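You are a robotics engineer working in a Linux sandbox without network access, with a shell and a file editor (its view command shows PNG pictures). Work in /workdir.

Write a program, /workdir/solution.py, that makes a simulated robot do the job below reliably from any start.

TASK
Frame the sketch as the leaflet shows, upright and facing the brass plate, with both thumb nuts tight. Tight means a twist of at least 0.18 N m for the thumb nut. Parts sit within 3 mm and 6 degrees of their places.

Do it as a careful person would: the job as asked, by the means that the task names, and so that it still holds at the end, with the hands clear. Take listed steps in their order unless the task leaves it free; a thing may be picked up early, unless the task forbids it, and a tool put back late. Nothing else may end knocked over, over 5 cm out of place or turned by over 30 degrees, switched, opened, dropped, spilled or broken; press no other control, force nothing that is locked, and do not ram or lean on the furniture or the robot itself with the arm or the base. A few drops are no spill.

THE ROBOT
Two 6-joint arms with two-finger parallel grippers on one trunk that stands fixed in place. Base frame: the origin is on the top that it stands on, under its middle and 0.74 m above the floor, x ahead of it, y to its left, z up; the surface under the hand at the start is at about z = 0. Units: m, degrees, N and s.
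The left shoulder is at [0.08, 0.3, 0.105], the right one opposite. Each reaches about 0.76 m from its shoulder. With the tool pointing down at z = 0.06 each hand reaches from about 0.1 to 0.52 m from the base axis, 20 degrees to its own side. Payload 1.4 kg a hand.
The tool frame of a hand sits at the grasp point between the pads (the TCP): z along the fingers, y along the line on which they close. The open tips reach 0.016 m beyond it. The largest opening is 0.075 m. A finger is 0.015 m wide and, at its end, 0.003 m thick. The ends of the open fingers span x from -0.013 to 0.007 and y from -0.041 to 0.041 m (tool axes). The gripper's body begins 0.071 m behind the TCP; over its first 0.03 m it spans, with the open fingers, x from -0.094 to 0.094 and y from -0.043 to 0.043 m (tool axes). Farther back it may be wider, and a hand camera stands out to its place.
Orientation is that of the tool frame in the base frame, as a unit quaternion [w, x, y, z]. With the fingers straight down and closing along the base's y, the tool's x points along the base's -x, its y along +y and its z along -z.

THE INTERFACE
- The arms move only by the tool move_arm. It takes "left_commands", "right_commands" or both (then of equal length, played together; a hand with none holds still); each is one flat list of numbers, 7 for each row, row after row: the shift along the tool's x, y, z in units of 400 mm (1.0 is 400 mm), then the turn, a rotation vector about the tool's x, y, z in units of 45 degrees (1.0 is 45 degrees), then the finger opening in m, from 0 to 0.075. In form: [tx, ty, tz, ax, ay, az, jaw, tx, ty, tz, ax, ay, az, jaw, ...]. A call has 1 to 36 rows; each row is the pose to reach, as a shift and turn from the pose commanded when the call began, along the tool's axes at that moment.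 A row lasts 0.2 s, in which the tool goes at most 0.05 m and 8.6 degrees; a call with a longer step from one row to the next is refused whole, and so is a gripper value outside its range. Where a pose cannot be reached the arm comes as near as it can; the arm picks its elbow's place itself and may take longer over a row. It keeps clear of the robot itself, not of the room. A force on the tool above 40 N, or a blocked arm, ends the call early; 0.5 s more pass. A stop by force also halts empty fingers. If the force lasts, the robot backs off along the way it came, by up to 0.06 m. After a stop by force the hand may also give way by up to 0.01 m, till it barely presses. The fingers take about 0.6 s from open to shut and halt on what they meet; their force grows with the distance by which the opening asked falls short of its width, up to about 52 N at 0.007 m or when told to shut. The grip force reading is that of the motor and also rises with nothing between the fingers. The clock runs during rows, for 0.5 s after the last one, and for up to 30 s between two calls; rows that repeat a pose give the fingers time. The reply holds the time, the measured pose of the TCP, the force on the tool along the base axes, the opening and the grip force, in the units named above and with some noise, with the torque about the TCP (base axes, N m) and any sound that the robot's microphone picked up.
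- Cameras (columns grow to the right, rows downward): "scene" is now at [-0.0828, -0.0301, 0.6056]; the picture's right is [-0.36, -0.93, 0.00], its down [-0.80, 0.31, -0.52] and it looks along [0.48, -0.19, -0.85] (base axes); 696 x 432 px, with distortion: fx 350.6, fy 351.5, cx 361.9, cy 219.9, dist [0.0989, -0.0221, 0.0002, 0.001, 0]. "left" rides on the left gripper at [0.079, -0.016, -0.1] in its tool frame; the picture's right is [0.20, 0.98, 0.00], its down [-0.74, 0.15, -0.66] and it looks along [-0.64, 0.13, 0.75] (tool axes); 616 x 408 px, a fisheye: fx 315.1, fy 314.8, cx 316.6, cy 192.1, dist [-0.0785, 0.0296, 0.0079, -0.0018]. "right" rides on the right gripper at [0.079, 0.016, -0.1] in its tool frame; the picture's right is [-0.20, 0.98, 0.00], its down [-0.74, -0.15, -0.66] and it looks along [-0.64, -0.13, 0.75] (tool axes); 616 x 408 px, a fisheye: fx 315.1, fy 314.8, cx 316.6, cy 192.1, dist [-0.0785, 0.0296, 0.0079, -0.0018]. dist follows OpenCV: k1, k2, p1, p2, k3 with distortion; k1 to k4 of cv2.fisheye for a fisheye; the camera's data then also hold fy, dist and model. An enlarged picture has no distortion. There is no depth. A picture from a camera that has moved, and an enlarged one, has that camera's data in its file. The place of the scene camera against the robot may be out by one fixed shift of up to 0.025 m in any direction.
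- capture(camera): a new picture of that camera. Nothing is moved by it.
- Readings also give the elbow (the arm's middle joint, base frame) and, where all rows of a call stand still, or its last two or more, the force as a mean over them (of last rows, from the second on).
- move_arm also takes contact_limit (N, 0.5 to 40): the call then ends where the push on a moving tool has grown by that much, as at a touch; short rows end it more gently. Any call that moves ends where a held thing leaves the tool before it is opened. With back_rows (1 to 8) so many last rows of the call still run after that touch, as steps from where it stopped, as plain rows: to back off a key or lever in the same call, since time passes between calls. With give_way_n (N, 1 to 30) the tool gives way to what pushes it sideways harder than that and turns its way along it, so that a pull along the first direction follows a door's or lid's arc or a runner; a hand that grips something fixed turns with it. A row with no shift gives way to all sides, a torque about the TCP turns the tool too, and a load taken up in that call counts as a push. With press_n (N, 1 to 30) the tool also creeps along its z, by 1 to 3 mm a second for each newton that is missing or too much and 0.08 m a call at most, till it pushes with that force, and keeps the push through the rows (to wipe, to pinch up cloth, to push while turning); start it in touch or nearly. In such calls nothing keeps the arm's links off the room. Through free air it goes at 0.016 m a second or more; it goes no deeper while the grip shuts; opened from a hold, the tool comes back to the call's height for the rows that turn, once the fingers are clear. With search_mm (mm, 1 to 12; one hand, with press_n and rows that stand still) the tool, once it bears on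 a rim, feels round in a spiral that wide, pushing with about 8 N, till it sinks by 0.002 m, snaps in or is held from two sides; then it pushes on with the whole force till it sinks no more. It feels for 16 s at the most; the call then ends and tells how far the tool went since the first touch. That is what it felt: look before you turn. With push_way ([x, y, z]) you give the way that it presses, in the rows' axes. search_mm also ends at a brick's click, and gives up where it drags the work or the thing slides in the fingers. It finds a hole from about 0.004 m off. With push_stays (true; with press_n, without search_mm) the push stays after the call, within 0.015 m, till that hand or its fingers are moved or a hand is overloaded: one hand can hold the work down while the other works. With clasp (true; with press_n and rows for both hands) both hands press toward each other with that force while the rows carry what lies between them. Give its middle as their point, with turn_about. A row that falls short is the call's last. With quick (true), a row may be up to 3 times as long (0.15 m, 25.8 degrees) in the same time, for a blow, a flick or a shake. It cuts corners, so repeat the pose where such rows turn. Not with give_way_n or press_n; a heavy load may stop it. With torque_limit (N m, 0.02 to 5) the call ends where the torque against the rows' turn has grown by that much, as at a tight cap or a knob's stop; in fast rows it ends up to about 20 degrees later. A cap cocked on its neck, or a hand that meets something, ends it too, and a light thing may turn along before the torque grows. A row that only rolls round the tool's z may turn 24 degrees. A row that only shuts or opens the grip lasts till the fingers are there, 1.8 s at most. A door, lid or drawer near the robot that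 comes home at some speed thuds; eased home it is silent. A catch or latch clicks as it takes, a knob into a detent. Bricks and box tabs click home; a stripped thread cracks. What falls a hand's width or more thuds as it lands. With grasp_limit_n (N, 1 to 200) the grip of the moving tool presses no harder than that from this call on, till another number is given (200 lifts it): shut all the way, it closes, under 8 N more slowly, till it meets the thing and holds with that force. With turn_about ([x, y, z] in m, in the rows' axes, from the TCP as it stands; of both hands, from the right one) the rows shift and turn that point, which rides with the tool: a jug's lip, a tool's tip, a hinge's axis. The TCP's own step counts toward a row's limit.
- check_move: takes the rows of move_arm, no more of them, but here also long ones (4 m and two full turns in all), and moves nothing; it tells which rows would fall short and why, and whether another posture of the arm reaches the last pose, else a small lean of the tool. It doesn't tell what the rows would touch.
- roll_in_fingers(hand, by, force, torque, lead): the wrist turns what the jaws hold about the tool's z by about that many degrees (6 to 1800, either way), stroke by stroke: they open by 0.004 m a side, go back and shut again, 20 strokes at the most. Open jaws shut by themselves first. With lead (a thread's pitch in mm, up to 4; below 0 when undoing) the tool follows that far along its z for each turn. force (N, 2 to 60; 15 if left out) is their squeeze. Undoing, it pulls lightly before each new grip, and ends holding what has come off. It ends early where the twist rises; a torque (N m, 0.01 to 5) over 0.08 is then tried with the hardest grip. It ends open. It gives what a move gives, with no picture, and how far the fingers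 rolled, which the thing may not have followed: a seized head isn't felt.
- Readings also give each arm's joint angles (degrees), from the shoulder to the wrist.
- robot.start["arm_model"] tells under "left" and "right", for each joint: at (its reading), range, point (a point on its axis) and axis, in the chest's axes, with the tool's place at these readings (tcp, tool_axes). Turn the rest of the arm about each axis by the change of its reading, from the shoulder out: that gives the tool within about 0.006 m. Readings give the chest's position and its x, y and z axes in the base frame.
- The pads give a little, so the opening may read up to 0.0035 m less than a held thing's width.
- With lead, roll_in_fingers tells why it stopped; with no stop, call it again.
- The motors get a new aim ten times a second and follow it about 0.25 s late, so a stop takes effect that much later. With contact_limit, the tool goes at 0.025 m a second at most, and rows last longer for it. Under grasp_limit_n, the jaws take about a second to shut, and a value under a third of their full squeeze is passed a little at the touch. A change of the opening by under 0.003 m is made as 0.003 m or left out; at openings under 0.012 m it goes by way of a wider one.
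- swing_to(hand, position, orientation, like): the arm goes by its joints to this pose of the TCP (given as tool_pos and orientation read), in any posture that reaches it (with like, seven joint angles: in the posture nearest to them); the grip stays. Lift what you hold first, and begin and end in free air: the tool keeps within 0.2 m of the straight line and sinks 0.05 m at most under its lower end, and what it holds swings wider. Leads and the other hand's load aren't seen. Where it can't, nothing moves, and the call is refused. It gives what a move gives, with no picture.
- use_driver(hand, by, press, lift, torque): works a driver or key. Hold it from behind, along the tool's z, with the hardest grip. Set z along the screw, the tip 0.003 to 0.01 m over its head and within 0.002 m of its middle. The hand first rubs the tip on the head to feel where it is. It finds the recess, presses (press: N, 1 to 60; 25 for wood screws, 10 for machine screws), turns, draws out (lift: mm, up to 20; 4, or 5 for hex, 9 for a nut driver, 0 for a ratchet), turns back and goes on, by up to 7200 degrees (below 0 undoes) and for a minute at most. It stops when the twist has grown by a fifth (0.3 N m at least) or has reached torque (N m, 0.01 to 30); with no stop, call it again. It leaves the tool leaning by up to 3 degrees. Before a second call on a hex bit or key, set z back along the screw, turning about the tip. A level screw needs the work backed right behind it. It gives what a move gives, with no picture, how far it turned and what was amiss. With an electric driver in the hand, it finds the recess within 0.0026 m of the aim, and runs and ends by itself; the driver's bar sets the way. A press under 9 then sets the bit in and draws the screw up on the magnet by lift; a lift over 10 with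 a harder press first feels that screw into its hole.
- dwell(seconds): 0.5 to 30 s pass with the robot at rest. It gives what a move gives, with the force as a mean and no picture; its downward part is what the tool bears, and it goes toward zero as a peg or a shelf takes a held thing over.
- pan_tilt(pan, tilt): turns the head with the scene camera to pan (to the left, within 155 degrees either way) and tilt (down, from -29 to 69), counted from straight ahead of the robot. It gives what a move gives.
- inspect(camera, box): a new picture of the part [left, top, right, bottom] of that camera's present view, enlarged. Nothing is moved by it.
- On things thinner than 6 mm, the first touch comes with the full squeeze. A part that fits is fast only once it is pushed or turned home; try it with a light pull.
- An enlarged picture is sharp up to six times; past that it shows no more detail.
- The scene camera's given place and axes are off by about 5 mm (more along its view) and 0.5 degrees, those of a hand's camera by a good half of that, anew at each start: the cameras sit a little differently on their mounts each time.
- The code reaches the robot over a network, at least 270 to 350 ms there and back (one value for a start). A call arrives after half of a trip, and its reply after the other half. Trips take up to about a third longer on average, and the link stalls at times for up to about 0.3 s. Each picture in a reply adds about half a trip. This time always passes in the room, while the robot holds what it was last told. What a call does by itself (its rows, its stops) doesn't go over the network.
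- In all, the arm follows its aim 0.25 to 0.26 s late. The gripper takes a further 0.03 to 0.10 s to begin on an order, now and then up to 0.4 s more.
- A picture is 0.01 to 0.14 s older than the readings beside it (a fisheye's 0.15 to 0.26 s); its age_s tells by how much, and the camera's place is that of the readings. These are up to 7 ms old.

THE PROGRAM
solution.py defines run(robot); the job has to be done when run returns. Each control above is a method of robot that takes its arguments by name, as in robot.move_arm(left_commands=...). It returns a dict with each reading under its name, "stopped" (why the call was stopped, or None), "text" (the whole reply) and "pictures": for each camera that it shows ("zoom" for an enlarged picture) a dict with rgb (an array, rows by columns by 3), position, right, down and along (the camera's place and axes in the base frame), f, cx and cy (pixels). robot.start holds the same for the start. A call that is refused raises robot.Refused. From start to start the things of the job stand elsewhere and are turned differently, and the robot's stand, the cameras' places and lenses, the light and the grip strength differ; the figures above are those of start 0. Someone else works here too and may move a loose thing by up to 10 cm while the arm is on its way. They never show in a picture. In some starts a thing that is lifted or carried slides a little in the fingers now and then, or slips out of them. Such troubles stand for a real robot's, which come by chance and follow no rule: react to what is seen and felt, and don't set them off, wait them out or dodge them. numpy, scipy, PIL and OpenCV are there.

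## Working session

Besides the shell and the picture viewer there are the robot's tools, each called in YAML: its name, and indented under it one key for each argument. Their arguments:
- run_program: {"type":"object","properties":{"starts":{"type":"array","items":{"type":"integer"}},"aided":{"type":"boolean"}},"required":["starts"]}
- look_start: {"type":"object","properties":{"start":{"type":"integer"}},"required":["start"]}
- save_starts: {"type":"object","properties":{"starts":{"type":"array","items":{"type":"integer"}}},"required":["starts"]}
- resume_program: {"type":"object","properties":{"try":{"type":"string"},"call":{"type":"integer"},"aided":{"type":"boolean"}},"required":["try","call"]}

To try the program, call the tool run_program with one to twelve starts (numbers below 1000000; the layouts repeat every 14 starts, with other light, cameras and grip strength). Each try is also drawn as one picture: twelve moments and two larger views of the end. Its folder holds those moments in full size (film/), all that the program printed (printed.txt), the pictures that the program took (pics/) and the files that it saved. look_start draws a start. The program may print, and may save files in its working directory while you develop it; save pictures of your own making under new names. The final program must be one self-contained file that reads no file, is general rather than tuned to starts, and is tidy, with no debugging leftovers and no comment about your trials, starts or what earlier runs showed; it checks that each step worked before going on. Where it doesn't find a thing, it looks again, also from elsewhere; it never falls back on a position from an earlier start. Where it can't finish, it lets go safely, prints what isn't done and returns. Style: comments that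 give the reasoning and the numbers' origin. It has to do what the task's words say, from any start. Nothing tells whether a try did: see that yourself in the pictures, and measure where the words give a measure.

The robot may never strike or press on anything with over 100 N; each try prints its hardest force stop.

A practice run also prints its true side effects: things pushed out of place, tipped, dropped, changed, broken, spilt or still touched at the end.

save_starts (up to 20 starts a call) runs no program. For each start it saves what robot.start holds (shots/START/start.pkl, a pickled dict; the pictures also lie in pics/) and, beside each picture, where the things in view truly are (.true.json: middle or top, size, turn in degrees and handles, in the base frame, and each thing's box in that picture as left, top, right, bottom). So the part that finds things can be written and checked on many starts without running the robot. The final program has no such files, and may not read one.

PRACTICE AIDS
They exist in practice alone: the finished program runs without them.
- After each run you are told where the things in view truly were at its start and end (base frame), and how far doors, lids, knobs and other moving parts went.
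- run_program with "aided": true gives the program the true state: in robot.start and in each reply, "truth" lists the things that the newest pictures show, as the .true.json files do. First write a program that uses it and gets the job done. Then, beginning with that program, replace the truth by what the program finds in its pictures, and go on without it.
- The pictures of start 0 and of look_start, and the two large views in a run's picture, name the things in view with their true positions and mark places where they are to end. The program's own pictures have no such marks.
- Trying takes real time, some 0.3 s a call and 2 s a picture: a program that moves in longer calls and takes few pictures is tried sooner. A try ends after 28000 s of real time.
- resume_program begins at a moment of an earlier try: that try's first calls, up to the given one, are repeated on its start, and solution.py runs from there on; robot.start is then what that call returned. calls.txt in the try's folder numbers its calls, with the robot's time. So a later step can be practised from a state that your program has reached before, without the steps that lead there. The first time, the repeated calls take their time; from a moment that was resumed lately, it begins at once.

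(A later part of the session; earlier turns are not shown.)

```bash
cd /workdir; cat src/80_handling*
```

```text
# ---------------------------------------------------------------- finding and handling the parts

class Unfinished(Exception):
    """The job can't go on."""


HOVER = 4 * MM   # the rocking stays within this


class Handler(Scene):
    LOOKOUT_TURNS = np.array([-90, -55, -20, 15, 50])   # the pictures overlap by half

    @staticmethod
    def lookout(turn):
        """The posture in which the hand's camera looks straight down from 0.37 m, well above everything."""
        return np.array([turn, -20, 100, 86, -20, 100]) * DEG

    def go(self, goal):
        """To these readings by a clear way."""
        arm = self.arm
        arm.find_aim()
        held = arm.load and arm.load.seen_from(arm.tool)
        way = Room.now(self, berth=0).route(arm.q, goal, arm.jaw if arm.load is None else arm.width, arm.load, held)
        if way is None:
            raise Trouble("no clear way for the arm")
        arm.glide(*way)

    def survey(self, turns):
        """Looks the table over with both cameras and finds the parts that aren't known."""
        arm, pictures = self.arm, []
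        self.go(self.lookout(np.clip(arm.q[0] / DEG, min(turns), max(turns))))   # up first, for what isn't known
        arm.jaw = 4 * MM   # shut fingers hide the least
        for turn in sorted(turns, reverse=bool(arm.q[0] > 0)):
            arm.glide(self.lookout(turn))
            if turn in (min(turns), max(turns)):
                pictures.append(self.overview(self.head))
                self.find([self.base, self.rail], pictures, [self.head], 1)
            pictures.append(self.overview(arm.camera))
        # Each part that is found takes its colour out of the search for the others.
        self.find(self.loose, pictures, [self.head], 1)
        self.find(self.loose, pictures, [self.head, arm.camera], 4)

    def set_bounds(self):
        if not (self.base.found and self.rack.found):
            raise Trouble("the base or the rack isn't to be seen")
        self.bounds = np.array([0, 0.13])
        for part in self.parts():
            self.widen_bounds(part)

    def widen_bounds(self, part):
        self.bounds = np.maximum(self.bounds, part.corners()[:, :2].max(0) + (0.015, 0.06))

    def take_stock(self):
        """Someone may have moved a thing. Whatever isn't in its place is searched for."""
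        for part in [part for part in self.loose if part.parent is self.table]:
            if self.well_in_view(self.head, part, 0.4) and not self.still_there(self.head, part):
                part.parent = None
        if self.base.found + self.rack.found == 1:
            self.find([self.base, self.rack], [self.overview(self.head)], [self.head], 2)
        for turns in (self.LOOKOUT_TURNS, self.LOOKOUT_TURNS + 17):
            if self.arm.load is None and not all(part.found for part in self.loose):
                self.survey(turns)

    def still_there(self, camera, part):
        """Looks for the part where it was, and then a little wider."""
        for wider in (False, True):
            if wider and part.parent is self.table:
                part.slide(5, 5)
            if self.look(camera, part) is not False:
                return True
        return False

    def find(self, parts, pictures, cameras, tries):
        """What is mounted on a base that has gone missing is found with that."""
        for part in [part for part in parts if part.parent is None]:
            for (_, spot, rests), camera in itertools.product(self.candidates(part, pictures)[:tries], cameras):
                part.put(self.table, spot @ rests[0])
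                if (camera is self.head or self.view_from_above(part)) and self.confirm(part, spot, rests, camera):
                    self.widen_bounds(part)
                    if part is self.rack:
                        self.find_sheets()
                    break
                part.parent = None

    def find_sheets(self):
        """The rack's front is the long side toward the robot."""
        rack = self.rack
        if rack.found and rack.pose[:2, 1] @ rack.pose[:2, 3] < 0:
            rack.hand_to(self.table, twin=spin(2, np.pi))
        for sheet in self.sheets:
            if sheet.parent in (None, rack):
                self.expect_in_rack(sheet)

    def slot_of(self, sheet):
        """The sketch has the back slot and the pane the front one."""
        return shift(0, (1 - self.sheets.index(sheet)) * SLOT_PITCH, SLOT_FLOOR)

    def expect_in_rack(self, sheet):
        sheet.put(self.rack, self.slot_of(sheet) @ spin(0, -3 * DEG), spread((1, 0.7, 0.2), (3.5, 0.1, 0.4)))

    def view_from_above(self, part):
        """Brings the hand's camera to where it sees the part."""
        arm = self.arm
        middle = apply(part.pose, part.shape.middle)
        # What lies ahead of the fingers, or to a side of that, is in the clear part of the picture.
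        turn, lean, sway = np.mgrid[0:360:15, -45:31:15, -40:41:20].reshape(3, -1) * DEG
        aimed = pose(p=middle) @ spin(2, turn) @ spin(1, lean) @ spin(0, sway) @ DOWN
        offsets = np.array(list(itertools.product([0], (0, -0.07, 0.07), (-0.09, -0.115, -0.14, -0.165, -0.2))))
        views = np.concatenate([aimed @ shift(*offset) for offset in offsets])
        q, eyes = arm.tool.readings_for(views), (views @ arm.camera.local)[:, :3, 3]
        costs = abs(norm((eyes - middle)[:, :2]) - 0.11) * 20 + norm(q - arm.q) / 3
        costs += np.repeat(abs(offsets[:, 1]), len(aimed)) * 10
        high = views[:, 2, 3] > 0.135   # above a side that hasn't been found yet
        room = Room.now(self, berth=0.005)
        order = np.array(sorted(np.nonzero(high & (range_left(q) > 3 * DEG))[0], key=costs.__getitem__)[:1200], int)
        for i in order[room.clearance(q[order], arm.jaw) > 0.025] if len(order) else ():
            blocked = any(behind_boxes(apply(inv(M), [middle]), apply(inv(M), eyes[i]), other.shape.hull)[0]
                          for other, M in room.places.items() if other is not part)
            if not blocked and not behind_balls(middle[None], eyes[i], np.c_[arm.balls(q[i], arm.jaw)][-8:])[0]:
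                self.go(q[i])
                return True
        return False

    # -- taking and moving

    def tool_for(self, M):
        """The tool's pose that gives the held part the pose M."""
        return M @ self.arm.tool.seen_from(self.arm.load)

    def readings_for(self, M):
        q = self.arm.tool.readings_for(M)
        if range_left(q) < -1 * DEG:
            raise Trouble("a pose is out of reach")
        return np.clip(q, Q_LOW, Q_HIGH)

    def make_sure(self, part, camera=None):
        if self.still_there(camera or self.arm.camera, part):
            return
        if part.parent is self.base:   # it may have gone with the base, or show better from the head
            self.make_sure(self.base, self.head)
            if self.look(self.head, part):
                return
        (self.rack if part.parent is self.rack else part).parent = None
        raise Trouble(f"the {part.name} isn't where it was")

    def take(self, part, carry, opening=None):
        """Grips the part and lifts it."""
        arm, tool, grip = self.arm, self.arm.tool, carry.grip
        part.hand_to(part.parent, carry.twin)
        arm.jaw = opening or grip.opening

        def above():
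            return shift(z=part.lift) @ pose((self.stance(part) @ grip.pose)[:3, :3], (part.pose @ grip.pose)[:3, 3])

        self.go(self.readings_for(above()))
        self.make_sure(part)
        if abs((inv(above()) @ tool.pose)[1, 3]) > 3 * MM:
            arm.straight(above())
        arm.straight(self.stance(part) @ grip.pose)
        log("down", fmt(inv(self.stance(part) @ grip.pose) @ tool.pose))
        self.make_sure(part)
        if norm((inv(self.stance(part) @ grip.pose) @ tool.pose)[:3, 3]) > 8 * MM:
            raise Trouble(f"the fingers didn't get down to the {part.name}")
        part.hand_to(tool, inv(part.pose) @ self.stance(part))
        arm.set_jaw(0)
        log("width", arm.width, arm.reply["right_grasp_force"])
        if not -4.5 * MM < arm.width - grip.width < 3 * MM or arm.width < 1 * MM:
            raise Trouble(f"the fingers missed the {part.name}")
        arm.load, self.grip = part, grip
        self.squeeze(part, grip)
        arm.straight(shift(z=part.lift) @ tool.pose)
        self.check_hold()

    def squeeze(self, part, grip):
        """The pads centre the part and turn it flat against them."""
        slopes = (adjoint(inv(grip.pose)) / spread(0.3, 0.5)[:, None])[[1, 3, 5]]
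        part.loosen(spread(2, 2.5))
        self.belief.update(part, self.arm.tool, lambda M: (slopes @ unstep(grip.pose @ M), slopes))

    def check_hold(self, *others):
        """Measures anew how the part lies in the fingers, since it may slide along the pads at any time."""
        arm, part, grip = self.arm, self.arm.load, self.grip
        # It can swing about the line on which the fingers close, and the base about the rod that it hangs by.
        pivot, axis = (shift(*grip.pose[:3, 3]), 2) if part is self.base else (grip.pose, 1)
        for slide in (1, 3):
            part.loosen(spread((2.5 * slide, 0.1, 2.5 * slide), (0.15, 1.5 * slide, 0.15)), arm.tool.seen_from(part))
            part.loosen(spread(0, 3 * slide * EZ * (axis == 2)), pivot)
            if self.look(arm.camera, part, *others) is not False:
                return
        for angle in [*sorted(range(-120, 121, 15), key=abs), 0]:
            part.put(arm.tool, inv(grip.pose) @ pivot @ spin(axis, angle * DEG) @ inv(pivot), spread(1, 1))
            part.loosen(spread((8, 0, 8), 0), arm.tool.seen_from(part))
            part.loosen(spread(0, 6 * np.eye(3)[axis]), pivot)
            if self.look(arm.camera, part):
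                break
        raise Trouble(f"the {part.name} isn't in the fingers as it was")

    def watch(self, *targets):
        """Measures the held part and what it is to go into, from the hand and from the head."""
        self.check_hold(*targets)
        self.look(self.head, self.arm.load, *targets)

    def aim(self, part_pose, point, tolerance, *targets):
        """Holds the part so that a dip takes it through the pose part_pose(), with its point within the tolerance."""
        arm, part = self.arm, self.arm.load

        def goal():
            q = self.readings_for(self.tool_for(part_pose()))
            q[1] += HOVER / arm.point_slopes(apply(part_pose(), point))[2, 1]
            return q, arm.tool.frames(q)[6] @ part.seen_from(arm.tool)

        def miss():
            return apply(inv(goal()[1]) @ part.pose, point) - point

        def aimed(slack):
            turn = unstep(inv(goal()[1]) @ part.pose)[3:]
            return (abs(miss()) < slack * tolerance).all(), (abs(turn) < slack * np.array([0.6, 0.8, 0.3]) * DEG).all()

        for _ in range(5):
            for _ in range(4):
                if aimed(1)[1]:
                    # The wrist is left as it is, and the big joints alone bring the point to its place.
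                    change = np.linalg.solve(arm.point_slopes(apply(part.pose, point))[:, :3], -part.pose[:3, :3] @ miss())
                    arm.settle(arm.q + np.r_[change, 0, 0, 0], joints=3)
                else:
                    arm.settle(goal()[0])
                log("  settled", miss() / MM, fmt(inv(goal()[1]) @ part.pose), arm.trim / DEG)
                if all(aimed(1)):
                    break
            self.watch(*targets)
            log("  watched", miss() / MM, fmt(inv(goal()[1]) @ part.pose), np.sqrt(np.diag(part.doubt(targets[0]))) / spread(1, 1))
            if all(aimed(1.4)):
                return

    def let_go(self, parent, width=None):
        """Opens the fingers and draws them straight up."""
        arm, part = self.arm, self.arm.load
        part.hand_to(parent)
        arm.load = None
        arm.set_jaw(width or self.grip.opening)
        arm.rise(part.lift)

    def set_down(self, goal):
        """Puts the held part on the table."""
        arm, part = self.arm, self.arm.load
        self.go(self.readings_for(self.tool_for(shift(z=part.lift) @ goal)))
        self.check_hold()
        arm.straight(self.tool_for(shift(z=-2 * MM) @ goal), mm_a_row=4)
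        log("on spot", fmt(inv(goal) @ part.pose))
        self.let_go(self.table)
        spot = on_table(*apply(part.pose, part.shape.middle)[:2], heading((part.pose @ inv(goal))[:3, 0]))
        part.put(self.table, spot @ part.rest(goal))
        part.slide(2, 2)
        # A nut is quick to tip over.
        if part in self.nuts and not self.confirm(part, shift(*spot[:2, 3]), part.shape.rests[0], arm.camera):
            part.parent = None
            raise Trouble("the thumb nut has rolled away")
        self.make_sure(part)

    def picks(self, part, without=()):
        """The pick_costs for a part where it is. Near its foot, the robot is asked whether it would go there."""
        cramped, tight, roomy = (pick_costs(Room.now(self, without, berth), part, self.stance(part))
                                 for berth in (-0.012, 0.002, 0.035))
        costs = np.minimum(tight, cramped + 4)
        inward = (self.arm.foot - part.pose[:3, 3]) * (1, 1, 0)
        stance = shift(*inward / norm(inward) * 3 * MM) @ self.stance(part)   # with some room for errors
        doubtful = sorted(zip(*np.nonzero(np.isfinite(costs) & ~np.isfinite(roomy))), key=costs.__getitem__)
        for n, (twin, grip) in enumerate(doubtful):
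            hand = stance @ part.shape.twins[twin] @ part.grips[grip].pose
            fine = n < 80 and self.arm.would_reach([shift(z=part.lift) @ hand, hand], part.grips[grip].opening)
            costs[twin, grip] += 1 if fine else np.inf
        log("asked", part.name, len(doubtful), sum(np.isfinite(costs[i]) for i in doubtful), costs.min())
        # After a setback, chance helps to choose another way.
        return costs + np.random.default_rng(self.setbacks).uniform(0, self.setbacks, costs.shape)

    def move(self, part, carry):
        self.take(part, carry)
        self.set_down(carry.goal)

    def put_aside(self, part, shape, poses):
        """Puts the part where it leaves room for that shape at those poses."""
        kept_free = {Part(Belief(), "", shape): shift(z=-M[2, 3]) @ M for M in poses}
        carry = plan_stopover(Room.now(self).changed(kept_free), part, self.picks(part))
        if carry is None:
            raise Trouble(f"the {part.name} can't be put aside")
        self.move(part, carry)

    def put_back(self):
        """Frees the hand, on the nearest spot that suits its grip."""
        part, room = self.arm.load, Room.now(self)
        for rest in itertools.chain(*part.shape.rests):
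            spots, _ = free_spots(room, part, rest)
            q = self.arm.tool.readings_for(self.tool_for(np.array([spots, shift(z=part.lift) @ spots])))
            for i in [i for i in np.nonzero(range_left(q).min(0) > 2 * DEG)[0] if norm(q[1, i] - self.arm.q) < 2.5][:40]:
                if room.clearance(q[:, i], self.grip.opening, table=6 * MM).min() > 5 * MM:
                    return self.set_down(spots[i])
        raise Trouble(f"there is no place for the {part.name}")

    def make_reachable(self, part):
        """Clears away the neighbour that is in the hand's way, or has the left arm bring the part nearer."""
        others = [other for other in (self.rail, *self.sides, *self.nuts)
                  if other.parent is self.table and other is not part]
        for other in sorted(others, key=lambda other: norm(other.pose[:3, 3] - part.pose[:3, 3]))[:2]:
            if self.picks(part, without=[other]).min() < self.picks(part).min() and np.isfinite(self.picks(other).min()):
                return self.put_aside(other, other.shape, [other.pose])
        if part in self.sheets:
            raise Trouble(f"the {part.name} is out of reach")
        self.go(self.lookout(-55))
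        later = Room.now(self)
        self.change_arms()
        self.go(self.lookout(-30))
        self.look(self.arm.camera, part)
        carry = plan_stopover(Room.now(self), part, self.picks(part), later=later)
        if carry is None:
            raise Trouble(f"the {part.name} is out of reach")
        self.move(part, carry)
        self.change_arms()

    def change_arms(self):
        if self.arm.hand == "left":
            self.go(self.lookout(30))
        self.arm, self.idle_arm = self.idle_arm, self.arm

    def fetch(self, part, goals, rise):
        """Takes the part so that it can be lowered onto one of the goals, which is returned.
        Where no grip suits both places, it is put down on the way and taken anew."""
        for _ in range(5):
            room = Room.now(self)
            # The fingers are meant to come near the sheets that are in the frame.
            framed = [sheet for sheet in self.sheets if sheet.parent is self.base]
            picks, places = self.picks(part), grip_costs(room.changed({}, framed), part, goals, rise)
            carry = best_carry(part, picks, places, goals)
            stopover = plan_stopover(room, part, picks, places) if carry.cost > 5 and part not in self.sheets else None
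            log("plan", carry.cost, fmt(carry.grip.pose), stopover and (stopover.cost, fmt(stopover.grip.pose), fmt(stopover.goal)))
            if np.isfinite(carry.cost) and (stopover is None or carry.cost < stopover.cost + 2):
                self.take(part, carry)
                return carry.goal
            if not np.isfinite(places).any():
                break
            if stopover is None:
                self.make_reachable(part)
            else:
                self.move(part, stopover)
        raise Trouble(f"the {part.name} can't be taken so that it fits")
```

```bash
cd /workdir; cat src/90_job*
```

```text
# ---------------------------------------------------------------- the leaflet's steps

LEAD, NUT_OPENING = 1 * MM, 38 * MM
FREE_TURNS = 5.75   # a nut runs down 6 mm of thread before it bears on the rail
BEARING = 0.15      # N m as read; a nut that runs free shows under 0.1
TIGHT = 0.29        # N m as read; up to 0.1 of that is the wrist's own friction, which leaves the 0.18 asked for


class Framer(Handler):
    def lower(self, seat, height, **options):
        self.arm.straight(self.tool_for(self.base.pose @ shift(z=height) @ seat), **options)
        log("lowered to", height / MM, fmt(inv(shift(z=height) @ seat) @ self.arm.load.seen_from(self.base)))

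    def bring(self, part, seats, rise):
        """Takes the part to above one of the seats, and returns which."""
        arm, goals = self.arm, self.base.pose @ np.array(seats)
        if arm.load is part:
            best = range_left(arm.tool.readings_for(self.tool_for(shift(z=rise) @ goals))).argmax()
        else:
            best = norm((goals - self.fetch(part, goals, rise)).reshape(-1, 16)).argmin()
        self.target = part, seats[best]
        self.go(self.readings_for(self.tool_for(shift(z=rise + 8 * MM) @ goals[best])))
        return seats[best]

    def enter(self, level, feet, tolerance, depth, *targets, tilt=0.0):
        """Gets the held part's feet, its holes or corners, onto the rods or into the grooves.
        level() is its pose as they just arrive there. Tilted, it enters with one foot after the other."""
        arm, part = self.arm, self.arm.load
        feet = np.array(sorted(feet, key=lambda foot: norm(apply(level(), foot) - arm.foot)))
        # Its first foot keeps 0.7 mm inward, which leaves the second one room when the tilt is gone.
        way = np.sign(feet[0, 0]) * (tilt > 0)
        tilted = pose(p=feet[0] - way * 0.7 * MM * EX) @ spin(1, way * tilt) @ pose(p=-feet[0])

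        def offsets():
            return apply(inv(level()) @ part.pose, feet) - feet

        def touching(foot):
            row = np.r_[EZ, np.cross(foot, EZ)][None] / (0.5 * MM)
            rim = inv(level()) @ self.base.pose
            return lambda M: (apply(rim @ M, [foot])[:, 2] / (0.5 * MM), row)

        self.make_sure(self.base, self.head)
        self.watch(*targets)
        for aside in np.array([(0, 0, 0), (0, 0, 0), EY, -EY, EX, -EX]) * tolerance * 2 * MM:
            self.aim(lambda: level() @ shift(*aside) @ tilted, feet[0], np.array(tolerance) * MM, *targets)
            log("before", offsets().ravel() / MM)
            arm.dip(apply(part.pose, feet), offsets()[:, 2] + depth)
            log("dipped", offsets().ravel() / MM, fmt(inv(level()) @ part.pose))
            self.watch(*targets)
            log("  seen", offsets().ravel() / MM, fmt(inv(level()) @ part.pose))
            if (offsets()[:, 2] < -depth / 2).all() and (norm(offsets()[:, :2]) < 3 * MM).all():
                return
            # A foot that rests on the rim tells its height, and so its distance from the head's camera.
            heights = abs(offsets()[:, 2])
            if heights.min() < depth / 2:
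                arm.tool.unsettle()
                self.belief.update(part, self.base, touching(feet[heights.argmin()]))
                log("  touch", offsets().ravel() / MM)
            arm.straight(self.tool_for(shift(z=HOVER + 2 * MM) @ level() @ tilted))
        raise Trouble(f"the {part.name} doesn't go in")

    def over_rods(self, seat):
        return lambda: self.base.pose @ shift(z=ROD_TOP - seat[2, 3]) @ seat

    def over_grooves(self, seat):
        """The sides have some play, so a sheet goes by their grooves rather than by the base."""
        def level():
            ends = [apply(side.seen_from(self.base), (-5 * MM, seat[1, 3] * side.local[0, 0], 102 * MM))
                    for side in self.sides]
            left, right = sorted(ends, key=lambda end: end[0])
            return self.base.pose @ shift(*(left + right)[:2] / 2, SIDE_TOP) @ spin(2, heading(right - left))
        return level

    def sits(self, part, seat):
        """Looks with both cameras whether the part is in its seat."""
        part.put(self.base, seat, spread((0.7, 0.7, 1.5), (0.4, 0.4, 1.5)))
        seen = [self.look(camera, part, self.base) for camera in (self.arm.camera, self.head)]
        log("seated", seen, fmt(inv(seat) @ part.seen_from(self.base)))
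        off = unstep(inv(seat) @ part.seen_from(self.base))
        off[2] = max(off[2], 0)   # it can't be too deep
        return True in seen and (abs(off) < spread(2.5, 4)).all()

    def press_home(self, seat):
        """Lowers the held part until it rests. Its play on the rod, 0.7 degrees, lets it catch on a rim;
        then it is wiggled in."""
        arm, part = self.arm, self.arm.load
        for tilt in np.array([0, 1, 1.5, 2]) * DEG:
            if tilt:
                hand = self.tool_for(self.base.pose @ shift(z=-2 * MM) @ seat)
                angles = np.linspace(0, 4 * np.pi, 36)
                tilts = spin(2, angles) @ spin(0, tilt * np.sin(angles / 4) ** 2) @ spin(2, -angles)
                arm.play(arm.tool.readings_for(pose(p=hand[:3, 3]) @ tilts @ pose(hand[:3, :3])))
                self.base.slide(0.5, 0.3)
            self.lower(seat, -2 * MM, mm_a_row=3)
            self.watch(self.base)
            log("pressed", fmt(inv(seat) @ part.seen_from(self.base)))
            if (inv(seat) @ part.seen_from(self.base))[2, 3] < 2.2 * MM:
                return
        raise Trouble(f"the {part.name} doesn't go home")

    def leave(self, seat, width=None):
        """Lets the held part go. If it doesn't sit then, it is taken out again."""
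        part = self.arm.load
        left_at = part.seen_from(self.base)
        self.let_go(self.base, width)
        if self.sits(part, seat) or self.view_from_above(part) and self.sits(part, seat):
            return
        part.put(self.base, left_at, spread(3, 4))
        self.take(part, Carry(0, np.eye(4), self.grip, seat), width)
        raise Trouble(f"the {part.name} didn't sit right")

    def next_of(self, parts):
        """The easiest to take of those that aren't in the frame."""
        left = [part for part in parts if part.found and part.parent is not self.base]
        if not left or not self.base.found:
            raise Trouble(f"the {(self.base if left else parts[0]).name} isn't to be seen")
        return min(left, key=lambda part: self.picks(part).min()) if len(left) > 1 else left[0]

    def mounted(self, parts, end=0):
        """Those of the parts that are in the frame, at that end of the base."""
        return [part for part in parts if part.found and part.parent is self.base and part.local[0, 3] * end >= 0]

    def place_base(self):
        """Puts the base where the arm reaches every seat well."""
        base = self.next_of([self.base])
        site, blockers = plan_site(self)
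        if site is None:
            raise Trouble("there is no good place to build the frame")
        for part in blockers:
            self.put_aside(part, base.shape, [site])
        if np.allclose(site, base.pose, atol=2 * MM):
            return
        haul = plan_haul(self, site, self.picks(base))
        if haul is None:
            return self.set_down(self.fetch(base, [site], base.lift))
        carry, way, blockers = haul
        for side in blockers:
            self.put_aside(side, base.shape, way)
        self.move(base, carry)

    def fit_side(self, end):
        if self.mounted(self.sides, end):
            return
        seat = self.bring(self.next_of(self.sides), [SIDE_SEATS[end]], SIDE_RISE)
        self.enter(self.over_rods(seat), [HOLE_X * EX], (0.8, 0.8, 2), 8 * MM, self.base)
        for height in (0.07, 0.015):
            self.lower(seat, height)
            self.check_hold()
        self.press_home(seat)
        self.leave(seat)

    def fit_sheet(self, sheet, seat):
        if self.mounted([sheet]):
            return
        self.bring(self.next_of([sheet]), [seat], SHEET_RISE)
        self.enter(self.over_grooves(seat), np.outer((-70 * MM, 70 * MM), EX), (0.8, 0.4, 2), 9 * MM,
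                   *self.sides, self.base, tilt=3.5 * DEG)
        self.lower(seat, 0.06)
        self.check_hold()
        # Only the fingers' thin ends fit between two sheets, and there is no room to open them far.
        self.lower(seat, 5 * MM)
        self.leave(seat, 7 * MM)

    def fit_rail(self):
        if self.mounted([self.rail]):
            return
        seat = self.bring(self.next_of([self.rail]), [RAIL_SEAT @ twin for twin in self.rail.shape.twins], RAIL_RISE)
        self.enter(self.over_rods(seat), np.outer((-ROD_X, ROD_X), EX), (0.8, 0.7, 2), 8 * MM,
                   self.base, *self.sides, tilt=2 * DEG)
        self.press_home(seat)
        self.leave(seat)

    def start_nut(self, end):
        """The nut slides 6 mm down the rod before its thread takes."""
        if self.mounted(self.nuts, end):
            return
        nut = self.next_of(self.nuts)
        seat = self.bring(nut, [NUT_SEATS[end] @ twin for twin in nut.shape.twins], NUT_RISE)
        self.enter(self.over_rods(seat), [np.zeros(3)], (0.6, 0.6, 2), 6 * MM, self.base, self.rail)
        self.let_go(self.base)
        nut.put(self.base, shift(z=6 * MM) @ NUT_SEATS[end], spread((0.4, 0.4, 1.5), (0.5, 0.5, 0)))
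        nut.turns = 0.0
        self.make_sure(nut)
        log("nut on", fmt(nut.seen_from(self.base)))

    def hands_on(self, nut, angles, above=2 * MM):
        """The tool's poses on a nut that is on its rod, turned to these headings. The pads creep down
        by up to 2 mm under a push, and fingertips that rubbed on the rail would feel like a tight nut."""
        (x, _, z), base = nut.seen_from(self.base)[:3, 3], self.base.pose
        return base @ shift(np.sign(x) * ROD_X, 0, z + above) @ spin(2, angles - heading(base[:3, 0])) @ NUT_GRIPS[0].pose

    def longest_stroke(self, nut):
        """Its first and last angle, clockwise from above."""
        arm = self.arm
        angles = heading(nut.pose[:3, 3] - arm.foot) + np.arange(85, -86, -5) * DEG
        q = arm.tool.readings_for(self.hands_on(nut, angles))
        gaps = Room.now(self, without=[nut, self.rail, self.base]).clearance(q, NUT_OPENING)
        fine = (range_left(q) > 2 * DEG) & (gaps > 4 * MM)
        strokes = [list(group) for ok, group in itertools.groupby(range(len(q)), fine.__getitem__) if ok]
        stroke = max(strokes, key=len, default=[])
        if len(stroke) < 8:
            raise Trouble("there is no room to turn the thumb nut")
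        log("stroke", 5 * len(stroke) - 5)
        return angles[stroke[0]], angles[stroke[-1]]

    def turn_about(self, nut, start, stop, push=0.0, **options):
        """Turns the hand about the rod, and pushes down on it with so many newtons. Returns the twist."""
        arm = self.arm
        angles = np.linspace(start, stop, int(abs(stop - start) / (7 * DEG)) + 2)[1:]
        path = arm.tool.readings_for(self.hands_on(nut, angles))
        arm.follow(path - push * arm.point_slopes(nut.pose[:3, 3])[2] / STIFFNESS, **options)
        log("  turned", round((start - stop) / DEG), round(nut.turns, 2), arm.reply["right_torque"], arm.reply["right_contact_force"], arm.width)
        return arm.reply["right_torque"][2]

    def tighten_nut(self, end):
        """Turns the nut stroke by stroke about its rod, and feels for the twist."""
        self.start_nut(end)   # in case it has come off
        arm, base, nut, self.target = self.arm, self.base, self.mounted(self.nuts, end)[0], None
        first, last = self.longest_stroke(nut)
        arm.jaw, angle, twists, stood = NUT_OPENING, (first + last) / 2, [0.0], base.pose
        self.go(self.readings_for(self.hands_on(nut, angle, 0.025)))
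        self.make_sure(nut)
        arm.straight(self.hands_on(nut, angle))

        def tight():
            """A reading is off by up to 0.04 N m, so one alone has to show that much more."""
            return sum(twists[-2:]) > 2 * TIGHT or twists[-1] > TIGHT + 0.04

        def in_vain():
            """Once the nut bears on the rail, the twist grows by 0.1 N m with each step, unless something turns along."""
            turned_along = abs(heading((inv(stood) @ base.pose)[:3, 0])) > 6 * DEG
            return turned_along or sum(twist > BEARING for twist in twists) > 6 or len(twists) > 150

        while not tight() and not in_vain():
            self.turn_about(nut, angle, first)
            base.slide(0.3, 0.2)
            nut.loosen(spread((0, 0, 0.3), 0))
            self.look(arm.camera, nut, self.rail)
            log("nut", fmt(nut.seen_from(base)), fmt(inv(self.hands_on(nut, first)) @ arm.tool.pose))
            arm.set_jaw(0)
            if abs(arm.width - 0.0245) > 3 * MM:
                raise Trouble("the fingers missed the thumb nut")
            angle = first if self.setbacks else np.clip(first - 2 * np.pi * (FREE_TURNS - nut.turns), last, first)
            if angle < first:
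                self.turn_about(nut, first, angle, 1, torque_limit=0.2)
            while angle > last + 4 * DEG and not tight() and not in_vain():   # the rest goes in short steps
                start, angle = angle, max(angle - 10 * DEG, last)
                # The push keeps the frame from turning along on the table: 10 N hold 0.25 N m, and 18 N hold 0.36.
                twists.append(self.turn_about(nut, start, angle, 18 + self.setbacks if twists[-1] > BEARING else 10))
                if twists[-1] > BEARING:
                    base.loosen(spread((0.7, 0.7, 0), (0, 0, 4)), shift(end * ROD_X))
                    self.look(self.head, base, self.rail)
            self.turn_about(nut, angle, angle)
            nut.turns += (first - angle) / (2 * np.pi)
            nut.local = shift(z=-LEAD * (first - angle) / (2 * np.pi)) @ nut.local
            arm.set_jaw(NUT_OPENING)
        arm.rise(0.03)
        base.slide(1.5, 1.5)
        self.make_sure(base, self.head)
        if not tight():
            raise Trouble("the thumb nut doesn't get tight")
        if not self.sits(nut, NUT_SEATS[end]) and nut.turns < FREE_TURNS - 2:
            raise Unfinished("a thumb nut is tight before it is down")

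    # -- setbacks

    def back_off(self):
        """Lifts the hand clear. A part that has left it is in its seat, or else has to be searched for."""
        arm, part = self.arm, self.arm.load
        if part is not None and arm.width > 1 * MM:
            frame = self.base.corners() if self.base.found and part is not self.base else part.corners() + 1
            height = ROD_TOP + 0.012 if cdist(part.corners()[:, :2], frame[:, :2]).min() < 0.08 else part.lift
            return arm.rise(max(height - part.corners()[:, 2].min(), 1 * MM))
        part, seat = self.target or (None, None)
        if part is not None and self.base.found and norm((inv(seat) @ part.seen_from(self.base))[:2, 3]) < 0.01:
            part.put(self.base, seat)
        for other in self.parts():
            if other.parent is arm.tool:
                other.parent = None
        arm.load = None
        arm.set_jaw(max(arm.jaw, arm.width + 5 * MM))
        arm.rise(0.06)
        if part is not None and self.mounted([part]) and not self.sits(part, shift(z=6 * MM * (part in self.nuts)) @ seat):
            part.parent = None
        self.find_sheets()

    def free_hand(self, sheets_too):
        part = self.arm.load
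        if part is not None and (sheets_too or part not in self.sheets):
            self.take_stock()
            self.check_hold()
            self.return_sheet() if part in self.sheets else self.put_back()
        if self.arm.hand == "left":
            self.change_arms()

    def return_sheet(self):
        sheet = self.arm.load
        slot = self.slot_of(sheet) @ spin(0, 2 * DEG)
        self.go(self.readings_for(self.tool_for(self.rack.pose @ shift(z=0.03) @ slot)))
        self.enter(lambda: self.rack.pose @ shift(z=19 * MM) @ slot, np.outer((-70 * MM, 70 * MM), EX), (0.8, 0.4, 2),
                   12 * MM, self.rack, tilt=2 * DEG)
        self.let_go(self.rack)
        self.expect_in_rack(sheet)

    def attempt(self, step, *arguments):
        for self.setbacks in range(8):
            try:
                if self.setbacks:
                    self.back_off()
                self.target = None
                self.free_hand(sheets_too=self.setbacks == 3)
                self.take_stock()
                return step(*arguments)
            except Trouble as trouble:
                print(f"{trouble}; trying again")
                log("TROUBLE", trouble)
        raise Unfinished("too many setbacks")

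    def lay_down(self):
        """The last resort: lowers the held part until it touches something, and lets it go there."""
        arm = self.arm
        drop = arm.load.corners()[:, 2].min() + 3 * MM
        path = arm.tool.readings_for(np.array([shift(z=-z) @ arm.tool.pose for z in np.linspace(0, drop, 30)]))
        with contextlib.suppress(Stopped):
            arm.play(path, contact_limit=10)
        self.let_go(self.table)

    def withdraw(self):
        """Ends with empty hands, well above everything."""
        for self.setbacks in range(5):
            try:
                if self.arm.load is not None and self.setbacks > 2:
                    self.lay_down()
                elif self.arm.load is not None or self.setbacks:
                    self.back_off()
                self.free_hand(sheets_too=True)
                return self.go(self.lookout(0))
            except Trouble as trouble:
                print(trouble)

    def begin(self):
        """The first picture gives the table's colour. Then the hand goes up, before anything is known."""
        self.snap(self.head)
        self.arm.glide(self.arm.q - np.array([0, 30, 0, 0, 0, 0]) * DEG)
        self.attempt(self.set_bounds)

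    def steps(self):
        """In the leaflet's order. The base's end -1 is the far one, which is easier done first."""
        return [("base", self.place_base), ("first side", self.fit_side, -1), ("second side", self.fit_side, 1),
                *[(sheet.name, self.fit_sheet, sheet, seat) for sheet, seat in zip(self.sheets, SHEET_SEATS)],
                ("top rail", self.fit_rail),
                ("first thumb nut", self.start_nut, -1), ("tightening it", self.tighten_nut, -1),
                ("second thumb nut", self.start_nut, 1), ("tightening it", self.tighten_nut, 1)]


def run(robot):
    framer = Framer(robot)
    steps = framer.steps()
    try:
        framer.begin()
        while steps:
            framer.attempt(*steps[0][1:])
            steps.pop(0)
    except (Trouble, Unfinished) as reason:
        print(f"Stopped: {reason}. Not done:", ", ".join(name for name, *_ in steps))
    framer.withdraw()
```

```bash
cd /workdir; cat src/70_plans*
```

```text
# ---------------------------------------------------------------- where the arm can go

def on_the_table(points):
    """The part of the top on which things may be put down."""
    return (points[..., 0] > 0.0) & (points[..., 1] > -0.56)


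class Room:
    """What the arm has to keep clear of. places maps parts to their poses, real or imagined.
    The robot itself keeps the hand off its foot, mostly by less than the usual berth."""

    def __init__(self, scene, places, berth=0.02):
        self.scene, self.arm, self.places, self.berth, self.foot = scene, scene.arm, places, berth, scene.arm.foot
        self.boxes = [(inv(M), (lo + hi) / 2, (hi - lo) / 2) for part, M in places.items() for lo, hi in part.shape.hull]
        idle = np.c_[scene.idle_arm.balls(scene.idle_arm.q, OPEN)]
        self.balls = np.vstack([idle[idle[:, 3] > 12 * MM] + (0, 0, 0, 10 * MM), POLE])

    @classmethod
    def now(cls, scene, without=(), berth=0.02):
        return cls(scene, {part: part.pose for part in scene.parts() if part not in (scene.arm.load, *without)}, berth)

    def changed(self, places, without=()):
        places = {**self.places, **places}
        return Room(self.scene, {part: M for part, M in places.items() if part not in without}, self.berth)

    def gaps(self, centres, radii):
        """The distance from each ball to the nearest thing, the table aside."""
        x, y, z = np.moveaxis(centres, -1, 0)
        # The leaflet leans back just beyond the farthest part; other work lies to the left of the parts.
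        far, left = self.scene.bounds
        gap = np.minimum(np.maximum(far + 0.35 * z - x, z - 0.28), np.maximum(left - y, z - 0.11))
        off = centres - self.foot * (1, 1, 0)
        column = np.maximum(norm(off[..., :2]) - 0.058, z - 0.16)
        plate = norm(np.maximum(abs(off) - (0.046, 0.11, 0.016), 0))
        gap = np.minimum(gap, np.minimum(column, plate) - self.berth)
        flat = centres.reshape(-1, 3)
        chunks = np.array_split(flat, len(flat) // 5000 + 1)
        gap = np.minimum(gap.ravel(), np.concatenate([(cdist(chunk, self.balls[:, :3]) - self.balls[:, 3]).min(1)
                                                      for chunk in chunks]))
        low = flat[:, 2] < 0.25
        flat, nearest = flat[low], gap[low]
        for M, middle, half in self.boxes:
            nearest = np.minimum(nearest, norm(np.maximum(abs(apply(M, flat) - middle) - half, 0)))
        gap[low] = nearest
        return gap.reshape(x.shape) - radii

    def clearance(self, q, width, load=None, held=None, table=0.0):
        """The least gap at each posture. held is the load's pose in the tool; table is added to gaps above it."""
        frames, (centres, radii) = self.arm.tool.frames(q), self.arm.balls(q, width)
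        centres, radii = centres[..., :-5, :], radii[:-5]   # the last five make up the shoulder
        if load is not None:
            skin = apply(frames[..., 6, :, :] @ held, load.shape.skin)
            centres, radii = np.concatenate([skin, centres], -2), np.r_[np.full(skin.shape[-2], 1 * MM), radii]
        # All but the last twelve, which make up the limbs, may meet the upper arm.
        off = apply(inv(frames[..., 1, :, :]), centres[..., :-12, :])
        off[..., 2] -= np.clip(off[..., 2], 0, 0.264)
        own = (norm(off) - 0.045 - radii[:-12]).min(-1) - min(self.berth, 0)
        return np.minimum(np.minimum(self.gaps(centres, radii), centres[..., 2] - radii + table).min(-1), own)

    def route(self, start, goal, width, load=None, held=None):
        """Joint angles to stop at on a clear way to the goal, or None. A heavy load stays low."""
        rng, heavy = np.random.default_rng(0), load is not None and load.heavy
        ends = self.clearance(np.array([start, goal]), width, load, held)

        def via(fraction, wildness):
            q = start + fraction * (goal - start)
            change = rng.normal(size=6) * wildness * np.array([25, 20, 20, 0, 15, 40]) * DEG
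            change[1:3] -= rng.uniform(0, 1, 2) ** (1 + heavy) * np.array([30, 12]) * DEG
            change[3] = -change[1] - change[2]
            return np.clip(q + change, Q_LOW + 3 * DEG, Q_HIGH - 3 * DEG)

        def cost(way):
            stops = np.array([start, *way])
            height = forward(self.arm.hand, stops)[:, 2, 3].max()
            return norm(np.diff(stops, axis=0) * (1, 1.5, 1.5, 0.5, 0.5, 0.4)).sum() + 25 * heavy * height

        def clear(way, margin, tight_for=0.0):
            stops = [start, *way]
            path = np.vstack([np.linspace(a, b, int(abs(b - a).max() / (2.5 * DEG)) + 2) for a, b in zip(stops, way)])
            if heavy:
                path = self.arm.levelled(path, held)
                if range_left(path).min() < min(range_left(path[[0, -1]]).min(), 2 * DEG):
                    return False
            run = np.r_[0, np.cumsum(norm(np.diff(forward(self.arm.hand, path)[:, :3, 3], axis=0)))]
            # Near its ends the way may be as tight as they are.
            near_ends = np.maximum(ends + 0.2 * (np.c_[run, run[-1] - run] - tight_for), np.minimum(ends, 6 * MM))
            need = np.minimum(margin, near_ends.min(1)) - 2 * MM
            return all((self.clearance(path[part], width, load, held) > need[part]).all()
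                       for part in (slice(2, None, 5), slice(None)))

        if clear([goal], 0.02):
            return [goal]
        for margin, wildness, tight_for in ((0.02, 0.25, 0), (0.02, 1.0, 0), (0.012, 0.6, 0),
                                            (0.014, 0.2, 0.04), (0.01, 0.5, 0.06)):
            ways = [[via(rng.uniform(), wildness), goal] for _ in range(60)]
            ways += [[via(rng.uniform(-0.1, 0.3), wildness / 2), via(rng.uniform(0.7, 1.1), wildness / 2), goal]
                     for _ in range(140)]
            for way in sorted(ways, key=cost):
                if clear(way, margin, tight_for):
                    return way
        return None


# ---------------------------------------------------------------- grips

class Grip:
    """The tool's pose on a part. With turn 0 the fingers close along the part's y and lean toward its +x."""

    def __init__(self, x, z, turn, lean, width, cost, back=0, roll=0):
        self.pose = (shift(x * MM, 0, z * MM) @ spin(2, turn * DEG) @ spin(1, -lean * DEG) @ DOWN
                     @ shift(z=-back * MM) @ spin(2, roll * DEG))
        self.width, self.cost = width * MM, cost
        self.opening = max(width + 20, 32) * MM   # on the way to the part


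def side_grip(z, turn, lean, cost, back=0):
    """The face with the grooves makes a poorer hold."""
    across_grooves = turn % 180 > 0
    return Grip(0, z, turn, lean, 24 if across_grooves else 36, cost + 0.3 * across_grooves, back)


def low_height(lean):
    """The TCP's height (mm) at which the fingertips, 16 mm beyond it and 12 mm wide, stay 3 mm above the table."""
    return 3 + 16 * np.cos(lean * DEG) + 6 * abs(np.sin(lean * DEG))


QUARTERS = (0, 90, 180, 270)
# The wrist can't point the fingers straight down above about 0.18 m, so tall lifts need a leaning grip.
SIDE_GRIPS = [side_grip(82, turn, lean, abs(abs(lean) - 28) / 20 + back / 8, back)
              for turn in QUARTERS for lean in range(-56, 64, 7) for back in (0, 8)]
# Taken lower down, it can be lifted even from beside the arm's foot.
SIDE_GRIPS += [side_grip(z, turn, lean, (100 - z) / 5) for z in (67, 52) for turn in QUARTERS for lean in range(-28, 29, 14)]
# Straight across its middle, a lying side can be taken anywhere, but not stood up.
SIDE_GRIPS += [side_grip(51, turn, lean, 12, back=8) for turn in QUARTERS for lean in (-90, 90)]
RAIL_GRIPS = [Grip(x, low_height(lean), turn, lean, 36, abs(lean - 10) / 20 + abs(x) / 25)
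              for turn in (0, 180) for x in (-40, -20, 0, 20, 40) for lean in range(-20, 41, 10)]
# Leaning by 15 degrees puts the wrist right above the nut, so that the arm hardly moves while it turns it.
NUT_GRIPS = [Grip(0, low_height(lean), 0, lean, 26, abs(lean - 15) / 6) for lean in (15, 25, 0, -7, -15, -30)]
# A dropped nut may lie on its edge or upside down. Near the table the hand can lean by 47 degrees toward its
# camera and by 43 the other way, so one carry by the fingertips turns the nut over by a quarter.
NUT_GRIPS += [Grip(0, z, 180 * (lean < 0), lean, 26, 8, back=12)
              for z, lean in ((11.5, 47), (11.5, -43), (7, 137), (7, -133))]
# These only take it to where there is room for that: by its knurl, or by its two faces.
NUT_GRIPS += [Grip(0, 7 if abs(lean) > 135 else 10.5, 180 * (lean < 0), lean, 26, 8, back=8)
              for lean in (65, 105, 165, -75, -105, -165)]
NUT_GRIPS += [Grip(0, 9, 0, 90, 18, 8, back=8, roll=roll) for roll in (90, -90)]
# The base is too wide for the jaws. Pinched along its length, a rod bears its weight without swinging.
BASE_GRIPS = [Grip(x, 100, turn, lean, 6, abs(lean) / 10)
              for x in (-79, 79) for turn in (90, 270) for lean in (-15, 0, 15, 30)]


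def sheet_grips(*heights):
    """Sheets are taken near the top edge, so that the fingers needn't go far in between them."""
    return [Grip(-way * x, z, 90 - way * 90, lean, 2.9, abs(lean - 28) / 15 + x / 40 + (96 - z) / 14)
            for z in heights for way in (1, -1) for x in (0, 20, 40) for lean in range(14, 57, 7)]


def grip_costs(room, part, poses, rise, roughly=False):
    """For each of the part's poses and each grip, how awkward it is to hold it there and rise above;
    infinite if it can't be done. Roughly, only the arm's reach counts."""
    grips = part.grips
    hands = np.asarray(poses)[..., None, :, :] @ np.array([grip.pose for grip in grips])
    q = room.arm.tool.readings_for(np.stack([hands, shift(z=rise) @ hands]))
    spare = range_left(q).min(0) / DEG
    # A wrist turned far sideways nears its singular posture.
    costs = np.where(spare > 2.5, np.maximum(9 - spare, 0) / 2 + abs(q[..., 4]).max(0) ** 2, np.inf)
    costs[abs(hands[..., 2, 1]) > 0.1] = np.inf   # the fingers have to close on a level line
    fine = np.isfinite(costs)
    if fine.any() and not roughly:
        openings = np.broadcast_to([grip.opening for grip in grips], fine.shape)[fine]
        gap = room.changed({}, without=[part]).clearance(q[:, fine], openings, table=6 * MM).min(0) / MM
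        costs[fine] += np.where(gap > 4, np.maximum(12 - gap, 0) / 3, np.inf)
    return costs + [grip.cost / 2 for grip in grips]


def pick_costs(room, part, poses, roughly=False):
    """Likewise for taking it up: one row for each of its twins."""
    return grip_costs(room, part, np.asarray(poses)[..., None, :, :] @ np.array(part.shape.twins), part.lift, roughly)


@dataclass
class Carry:
    cost: float
    twin: np.ndarray   # which of the part's look-alike poses the grip refers to
    grip: Grip
    goal: np.ndarray


def best_carry(part, picks, places, goals):
    """Joins pick_costs with the grip_costs at the goals."""
    costs = picks[:, None] + places
    twin, goal, grip = np.unravel_index(costs.argmin(), costs.shape)
    return Carry(costs.min(), part.shape.twins[twin], part.grips[grip], goals[goal])


def free_spots(room, part, rest):
    """Poses on the table with room about them, and how much each is to be avoided."""
    radius, azimuth, yaw = np.mgrid[0.2:0.42:0.035, -80:90:8, 0:360:30].reshape(3, -1)
    spots = spin(2, azimuth * DEG) @ shift(1) @ spin(2, yaw * DEG)
    spots[:, :2, 3] = spots[:, :2, 3] * radius[:, None] + room.foot[:2]
    skin = apply(rest, part.shape.skin)
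    outline = apply(spots, skin[skin[:, 2] < 2 * MM]) + 0.01 * EZ
    gap = room.changed({}, without=[part]).gaps(outline, 0).min(1)
    fine = (gap > 0.025) & on_the_table(outline).all(1)
    spots, costs = spots[fine] @ rest, (np.maximum(0.07 - gap, 0) * 40 + abs(radius - 0.29) * 8)[fine]
    costs += 3 * norm(spots[:, :2, 3] - part.pose[:2, 3])
    return spots[np.argsort(costs)[:360]], np.sort(costs)[:360]


def plan_stopover(room, part, picks, places=None, later=None):
    """A carry to a spot on the table from which the goal is in easy reach, or else to any good spot.
    places are the grip_costs at the goal; later is the other arm's room, if that is to take the part from there."""
    def total(spots, roughly):
        there = grip_costs(room, part, spots, part.lift, roughly)
        again = pick_costs(later or room, part, spots, roughly or later is not None).min(-2)
        onward = again.min(-1) if places is None else np.minimum((again + places.min(0)).min(-1), again.min(-1) + 20)
        return (picks.min(0) + there).min(-1) + np.minimum(onward, 30), there

    # What has toppled is stood up if that can be done.
    for rest in itertools.chain(*part.shape.rests):
        spots, costs = free_spots(room, part, rest)
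        rough = np.concatenate([total(some, True)[0] for some in np.array_split(spots, len(spots) // 30 + 1)])
        for batch in np.array_split(np.argsort(costs + rough), len(spots) // 12 + 1)[:8]:
            totals, there = total(spots[batch], False)
            if np.isfinite(totals).any():
                best = (totals + costs[batch]).argmin()
                carry = best_carry(part, picks, there[best, None], spots[batch[best], None])
                carry.cost = totals[best] + costs[batch[best]]
                return carry
    return None


# ---------------------------------------------------------------- where to build the frame
# The parts' seats in the base's axes, and from how far above they are lowered.

SIDE_SEATS = {end: shift(end * (ROD_X - HOLE_X), 0, POCKET_FLOOR) @ spin(2, (1 - end) * np.pi / 2) for end in (1, -1)}
SHEET_SEATS = [shift(0, groove * GROOVE_PITCH, BASE_TOP) for groove in (1, 0, -1)]
RAIL_SEAT = shift(z=SIDE_TOP)
NUT_SEATS = {end: shift(end * ROD_X, 0, SIDE_TOP + 14 * MM) for end in (1, -1)}
SIDE_RISE, SHEET_RISE, RAIL_RISE, NUT_RISE = (ROD_TOP - POCKET_FLOOR + 5 * MM, SIDE_TOP - BASE_TOP + 14 * MM,
                                              ROD_TOP - SIDE_TOP + 5 * MM, ROD_TOP - SIDE_TOP - 9 * MM)


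def building_costs(scene, room, sites, roughly):
    """How awkward all steps would be with the base at these sites (at one site, unless roughly)."""
    costs = 0
    for seat in SIDE_SEATS.values():
        costs += grip_costs(room, scene.sides[0], sites @ seat, SIDE_RISE, roughly).min(-1)
    if not roughly:
        room = room.changed({side: sites @ seat for side, seat in zip(scene.sides, SIDE_SEATS.values())})
    for sheet, seat in zip(scene.sheets, SHEET_SEATS):
        picks = pick_costs(room, sheet, scene.stance(sheet), roughly).min(0)
        costs += (picks + grip_costs(room, sheet, sites @ seat, SHEET_RISE, roughly)).min(-1)
        room = room.changed({}, without=[sheet])
    costs += grip_costs(room, scene.rail, sites @ RAIL_SEAT, RAIL_RISE, roughly).min(-1)
    for seat in NUT_SEATS.values():
        turned = (sites @ seat)[..., None, :, :] @ np.array(scene.nuts[0].shape.twins)
        costs += grip_costs(room, scene.nuts[0], turned[..., ::2, :, :], NUT_RISE, roughly).min((-1, -2))
        # The fingers need a good part of a turn for each stroke.
        reach = range_left(room.arm.tool.readings_for(shift(z=6 * MM) @ turned @ NUT_GRIPS[0].pose))
        costs += 24 / np.maximum((reach > 2 * DEG).sum(-1) - 1, 0.1)
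    # The head's camera sees the frame best to the left of the arm.
    azimuth = heading(sites[..., :2, 3] - room.foot[:2]) / DEG
    return costs + np.maximum(40 - azimuth, 0) / 6


def in_the_way(room, sites, margin=0.025):
    """For each part, at which sites it would be too near the base."""
    near = {}
    for part, M in room.places.items():
        skin = apply(inv(sites) @ M, part.shape.skin[::3])
        near[part] = norm(np.maximum(abs(skin[..., :2]) - (0.105, 0.04), 0)).min(-1) < margin
    return near


def plan_site(scene):
    """The site for the base, and the parts that have to make way for it."""
    base, room = scene.base, Room.now(scene, without=[scene.base])
    radius, azimuth, turn = np.mgrid[0.23:0.36:0.015, -60:85:6, 120:241:12].reshape(3, -1)
    sites = spin(2, azimuth * DEG) @ shift(1) @ spin(2, turn * DEG)
    sites[:, :2, 3] = sites[:, :2, 3] * radius[:, None] + room.foot[:2]
    outline = apply(sites, base.shape.skin[base.shape.skin[:, 2] == 0]) + 0.01 * EZ
    fixed = Room(scene, {scene.rack: scene.rack.pose})
    sites = sites[(fixed.gaps(outline, 0).min(1) > 0.022) & on_the_table(outline).all(1)]
    sites = np.concatenate([base.pose[None], sites])
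    movable = [scene.rail, *scene.sides, *scene.nuts]
    blocked = np.array([in_the_way(room, sites)[part] for part in movable]).T
    blocked[0] = False
    effort = 3 * blocked.sum(1) + 5 * norm(sites[:, :2, 3] - base.pose[:2, 3]) + 2 * (np.arange(len(sites)) > 0)
    # Only sites near the least effort can win, which saves working out the others.
    picks = pick_costs(room, base, base.pose)[0]
    effort += np.minimum((picks + grip_costs(room, base, sites, base.lift, True)).min(-1), 6) * (np.arange(len(sites)) > 0)
    rough = np.full(len(sites), np.inf)
    for batch in np.array_split(np.argsort(effort), len(sites) // 100 + 1):
        if effort[batch[0]] + 4 < rough.min():
            rough[batch] = effort[batch] + building_costs(scene, room, sites[batch], True)
    best, now = (np.inf, None, []), {part: min(pick_costs(Room.now(scene), part, part.pose).min(), 12) for part in movable}
    for i in np.argsort(rough)[:60]:
        if rough[i] < best[0]:
            moved = list(itertools.compress(movable, blocked[i]))
            there = room.changed({base: sites[i]}, without=moved)
            cost = effort[i] + building_costs(scene, there, sites[i], False)
            for part in movable if cost < best[0] else ():
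                cost += now[part] if part in moved else min(pick_costs(there, part, part.pose).min(), 12)
            if cost < best[0]:
                log("site", round(rough[i], 1), round(cost, 1), round(effort[i], 1), fmt(sites[i]), len(moved))
                best = (cost, sites[i], moved)
    return best[1:]


def plan_haul(scene, site, picks):
    """A carry of the base that has a clear way, the base's poses on that way, and the sides that have to
    make way for it. None if no one grip suits both ends."""
    base, room = scene.base, Room.now(scene, without=[scene.base], berth=0)
    costs = picks[0] + grip_costs(room, base, site, base.lift)
    for without in ([], scene.sides[:1], scene.sides[1:], scene.sides):
        for i in np.argsort(costs)[:min(np.isfinite(costs).sum(), 4)]:
            grip = base.grips[i]
            start, goal = room.arm.tool.readings_for(shift(z=base.lift) @ np.array([base.pose, site]) @ grip.pose)
            way = room.changed({}, without).route(start, goal, grip.width, base, inv(grip.pose))
            if way is not None:
                path = np.vstack([np.linspace(a, b, 8) for a, b in zip([start, *way], way)])
                return Carry(costs[i], np.eye(4), grip, site), room.arm.tool.frames(path)[:, 6] @ inv(grip.pose), without
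    return None
```

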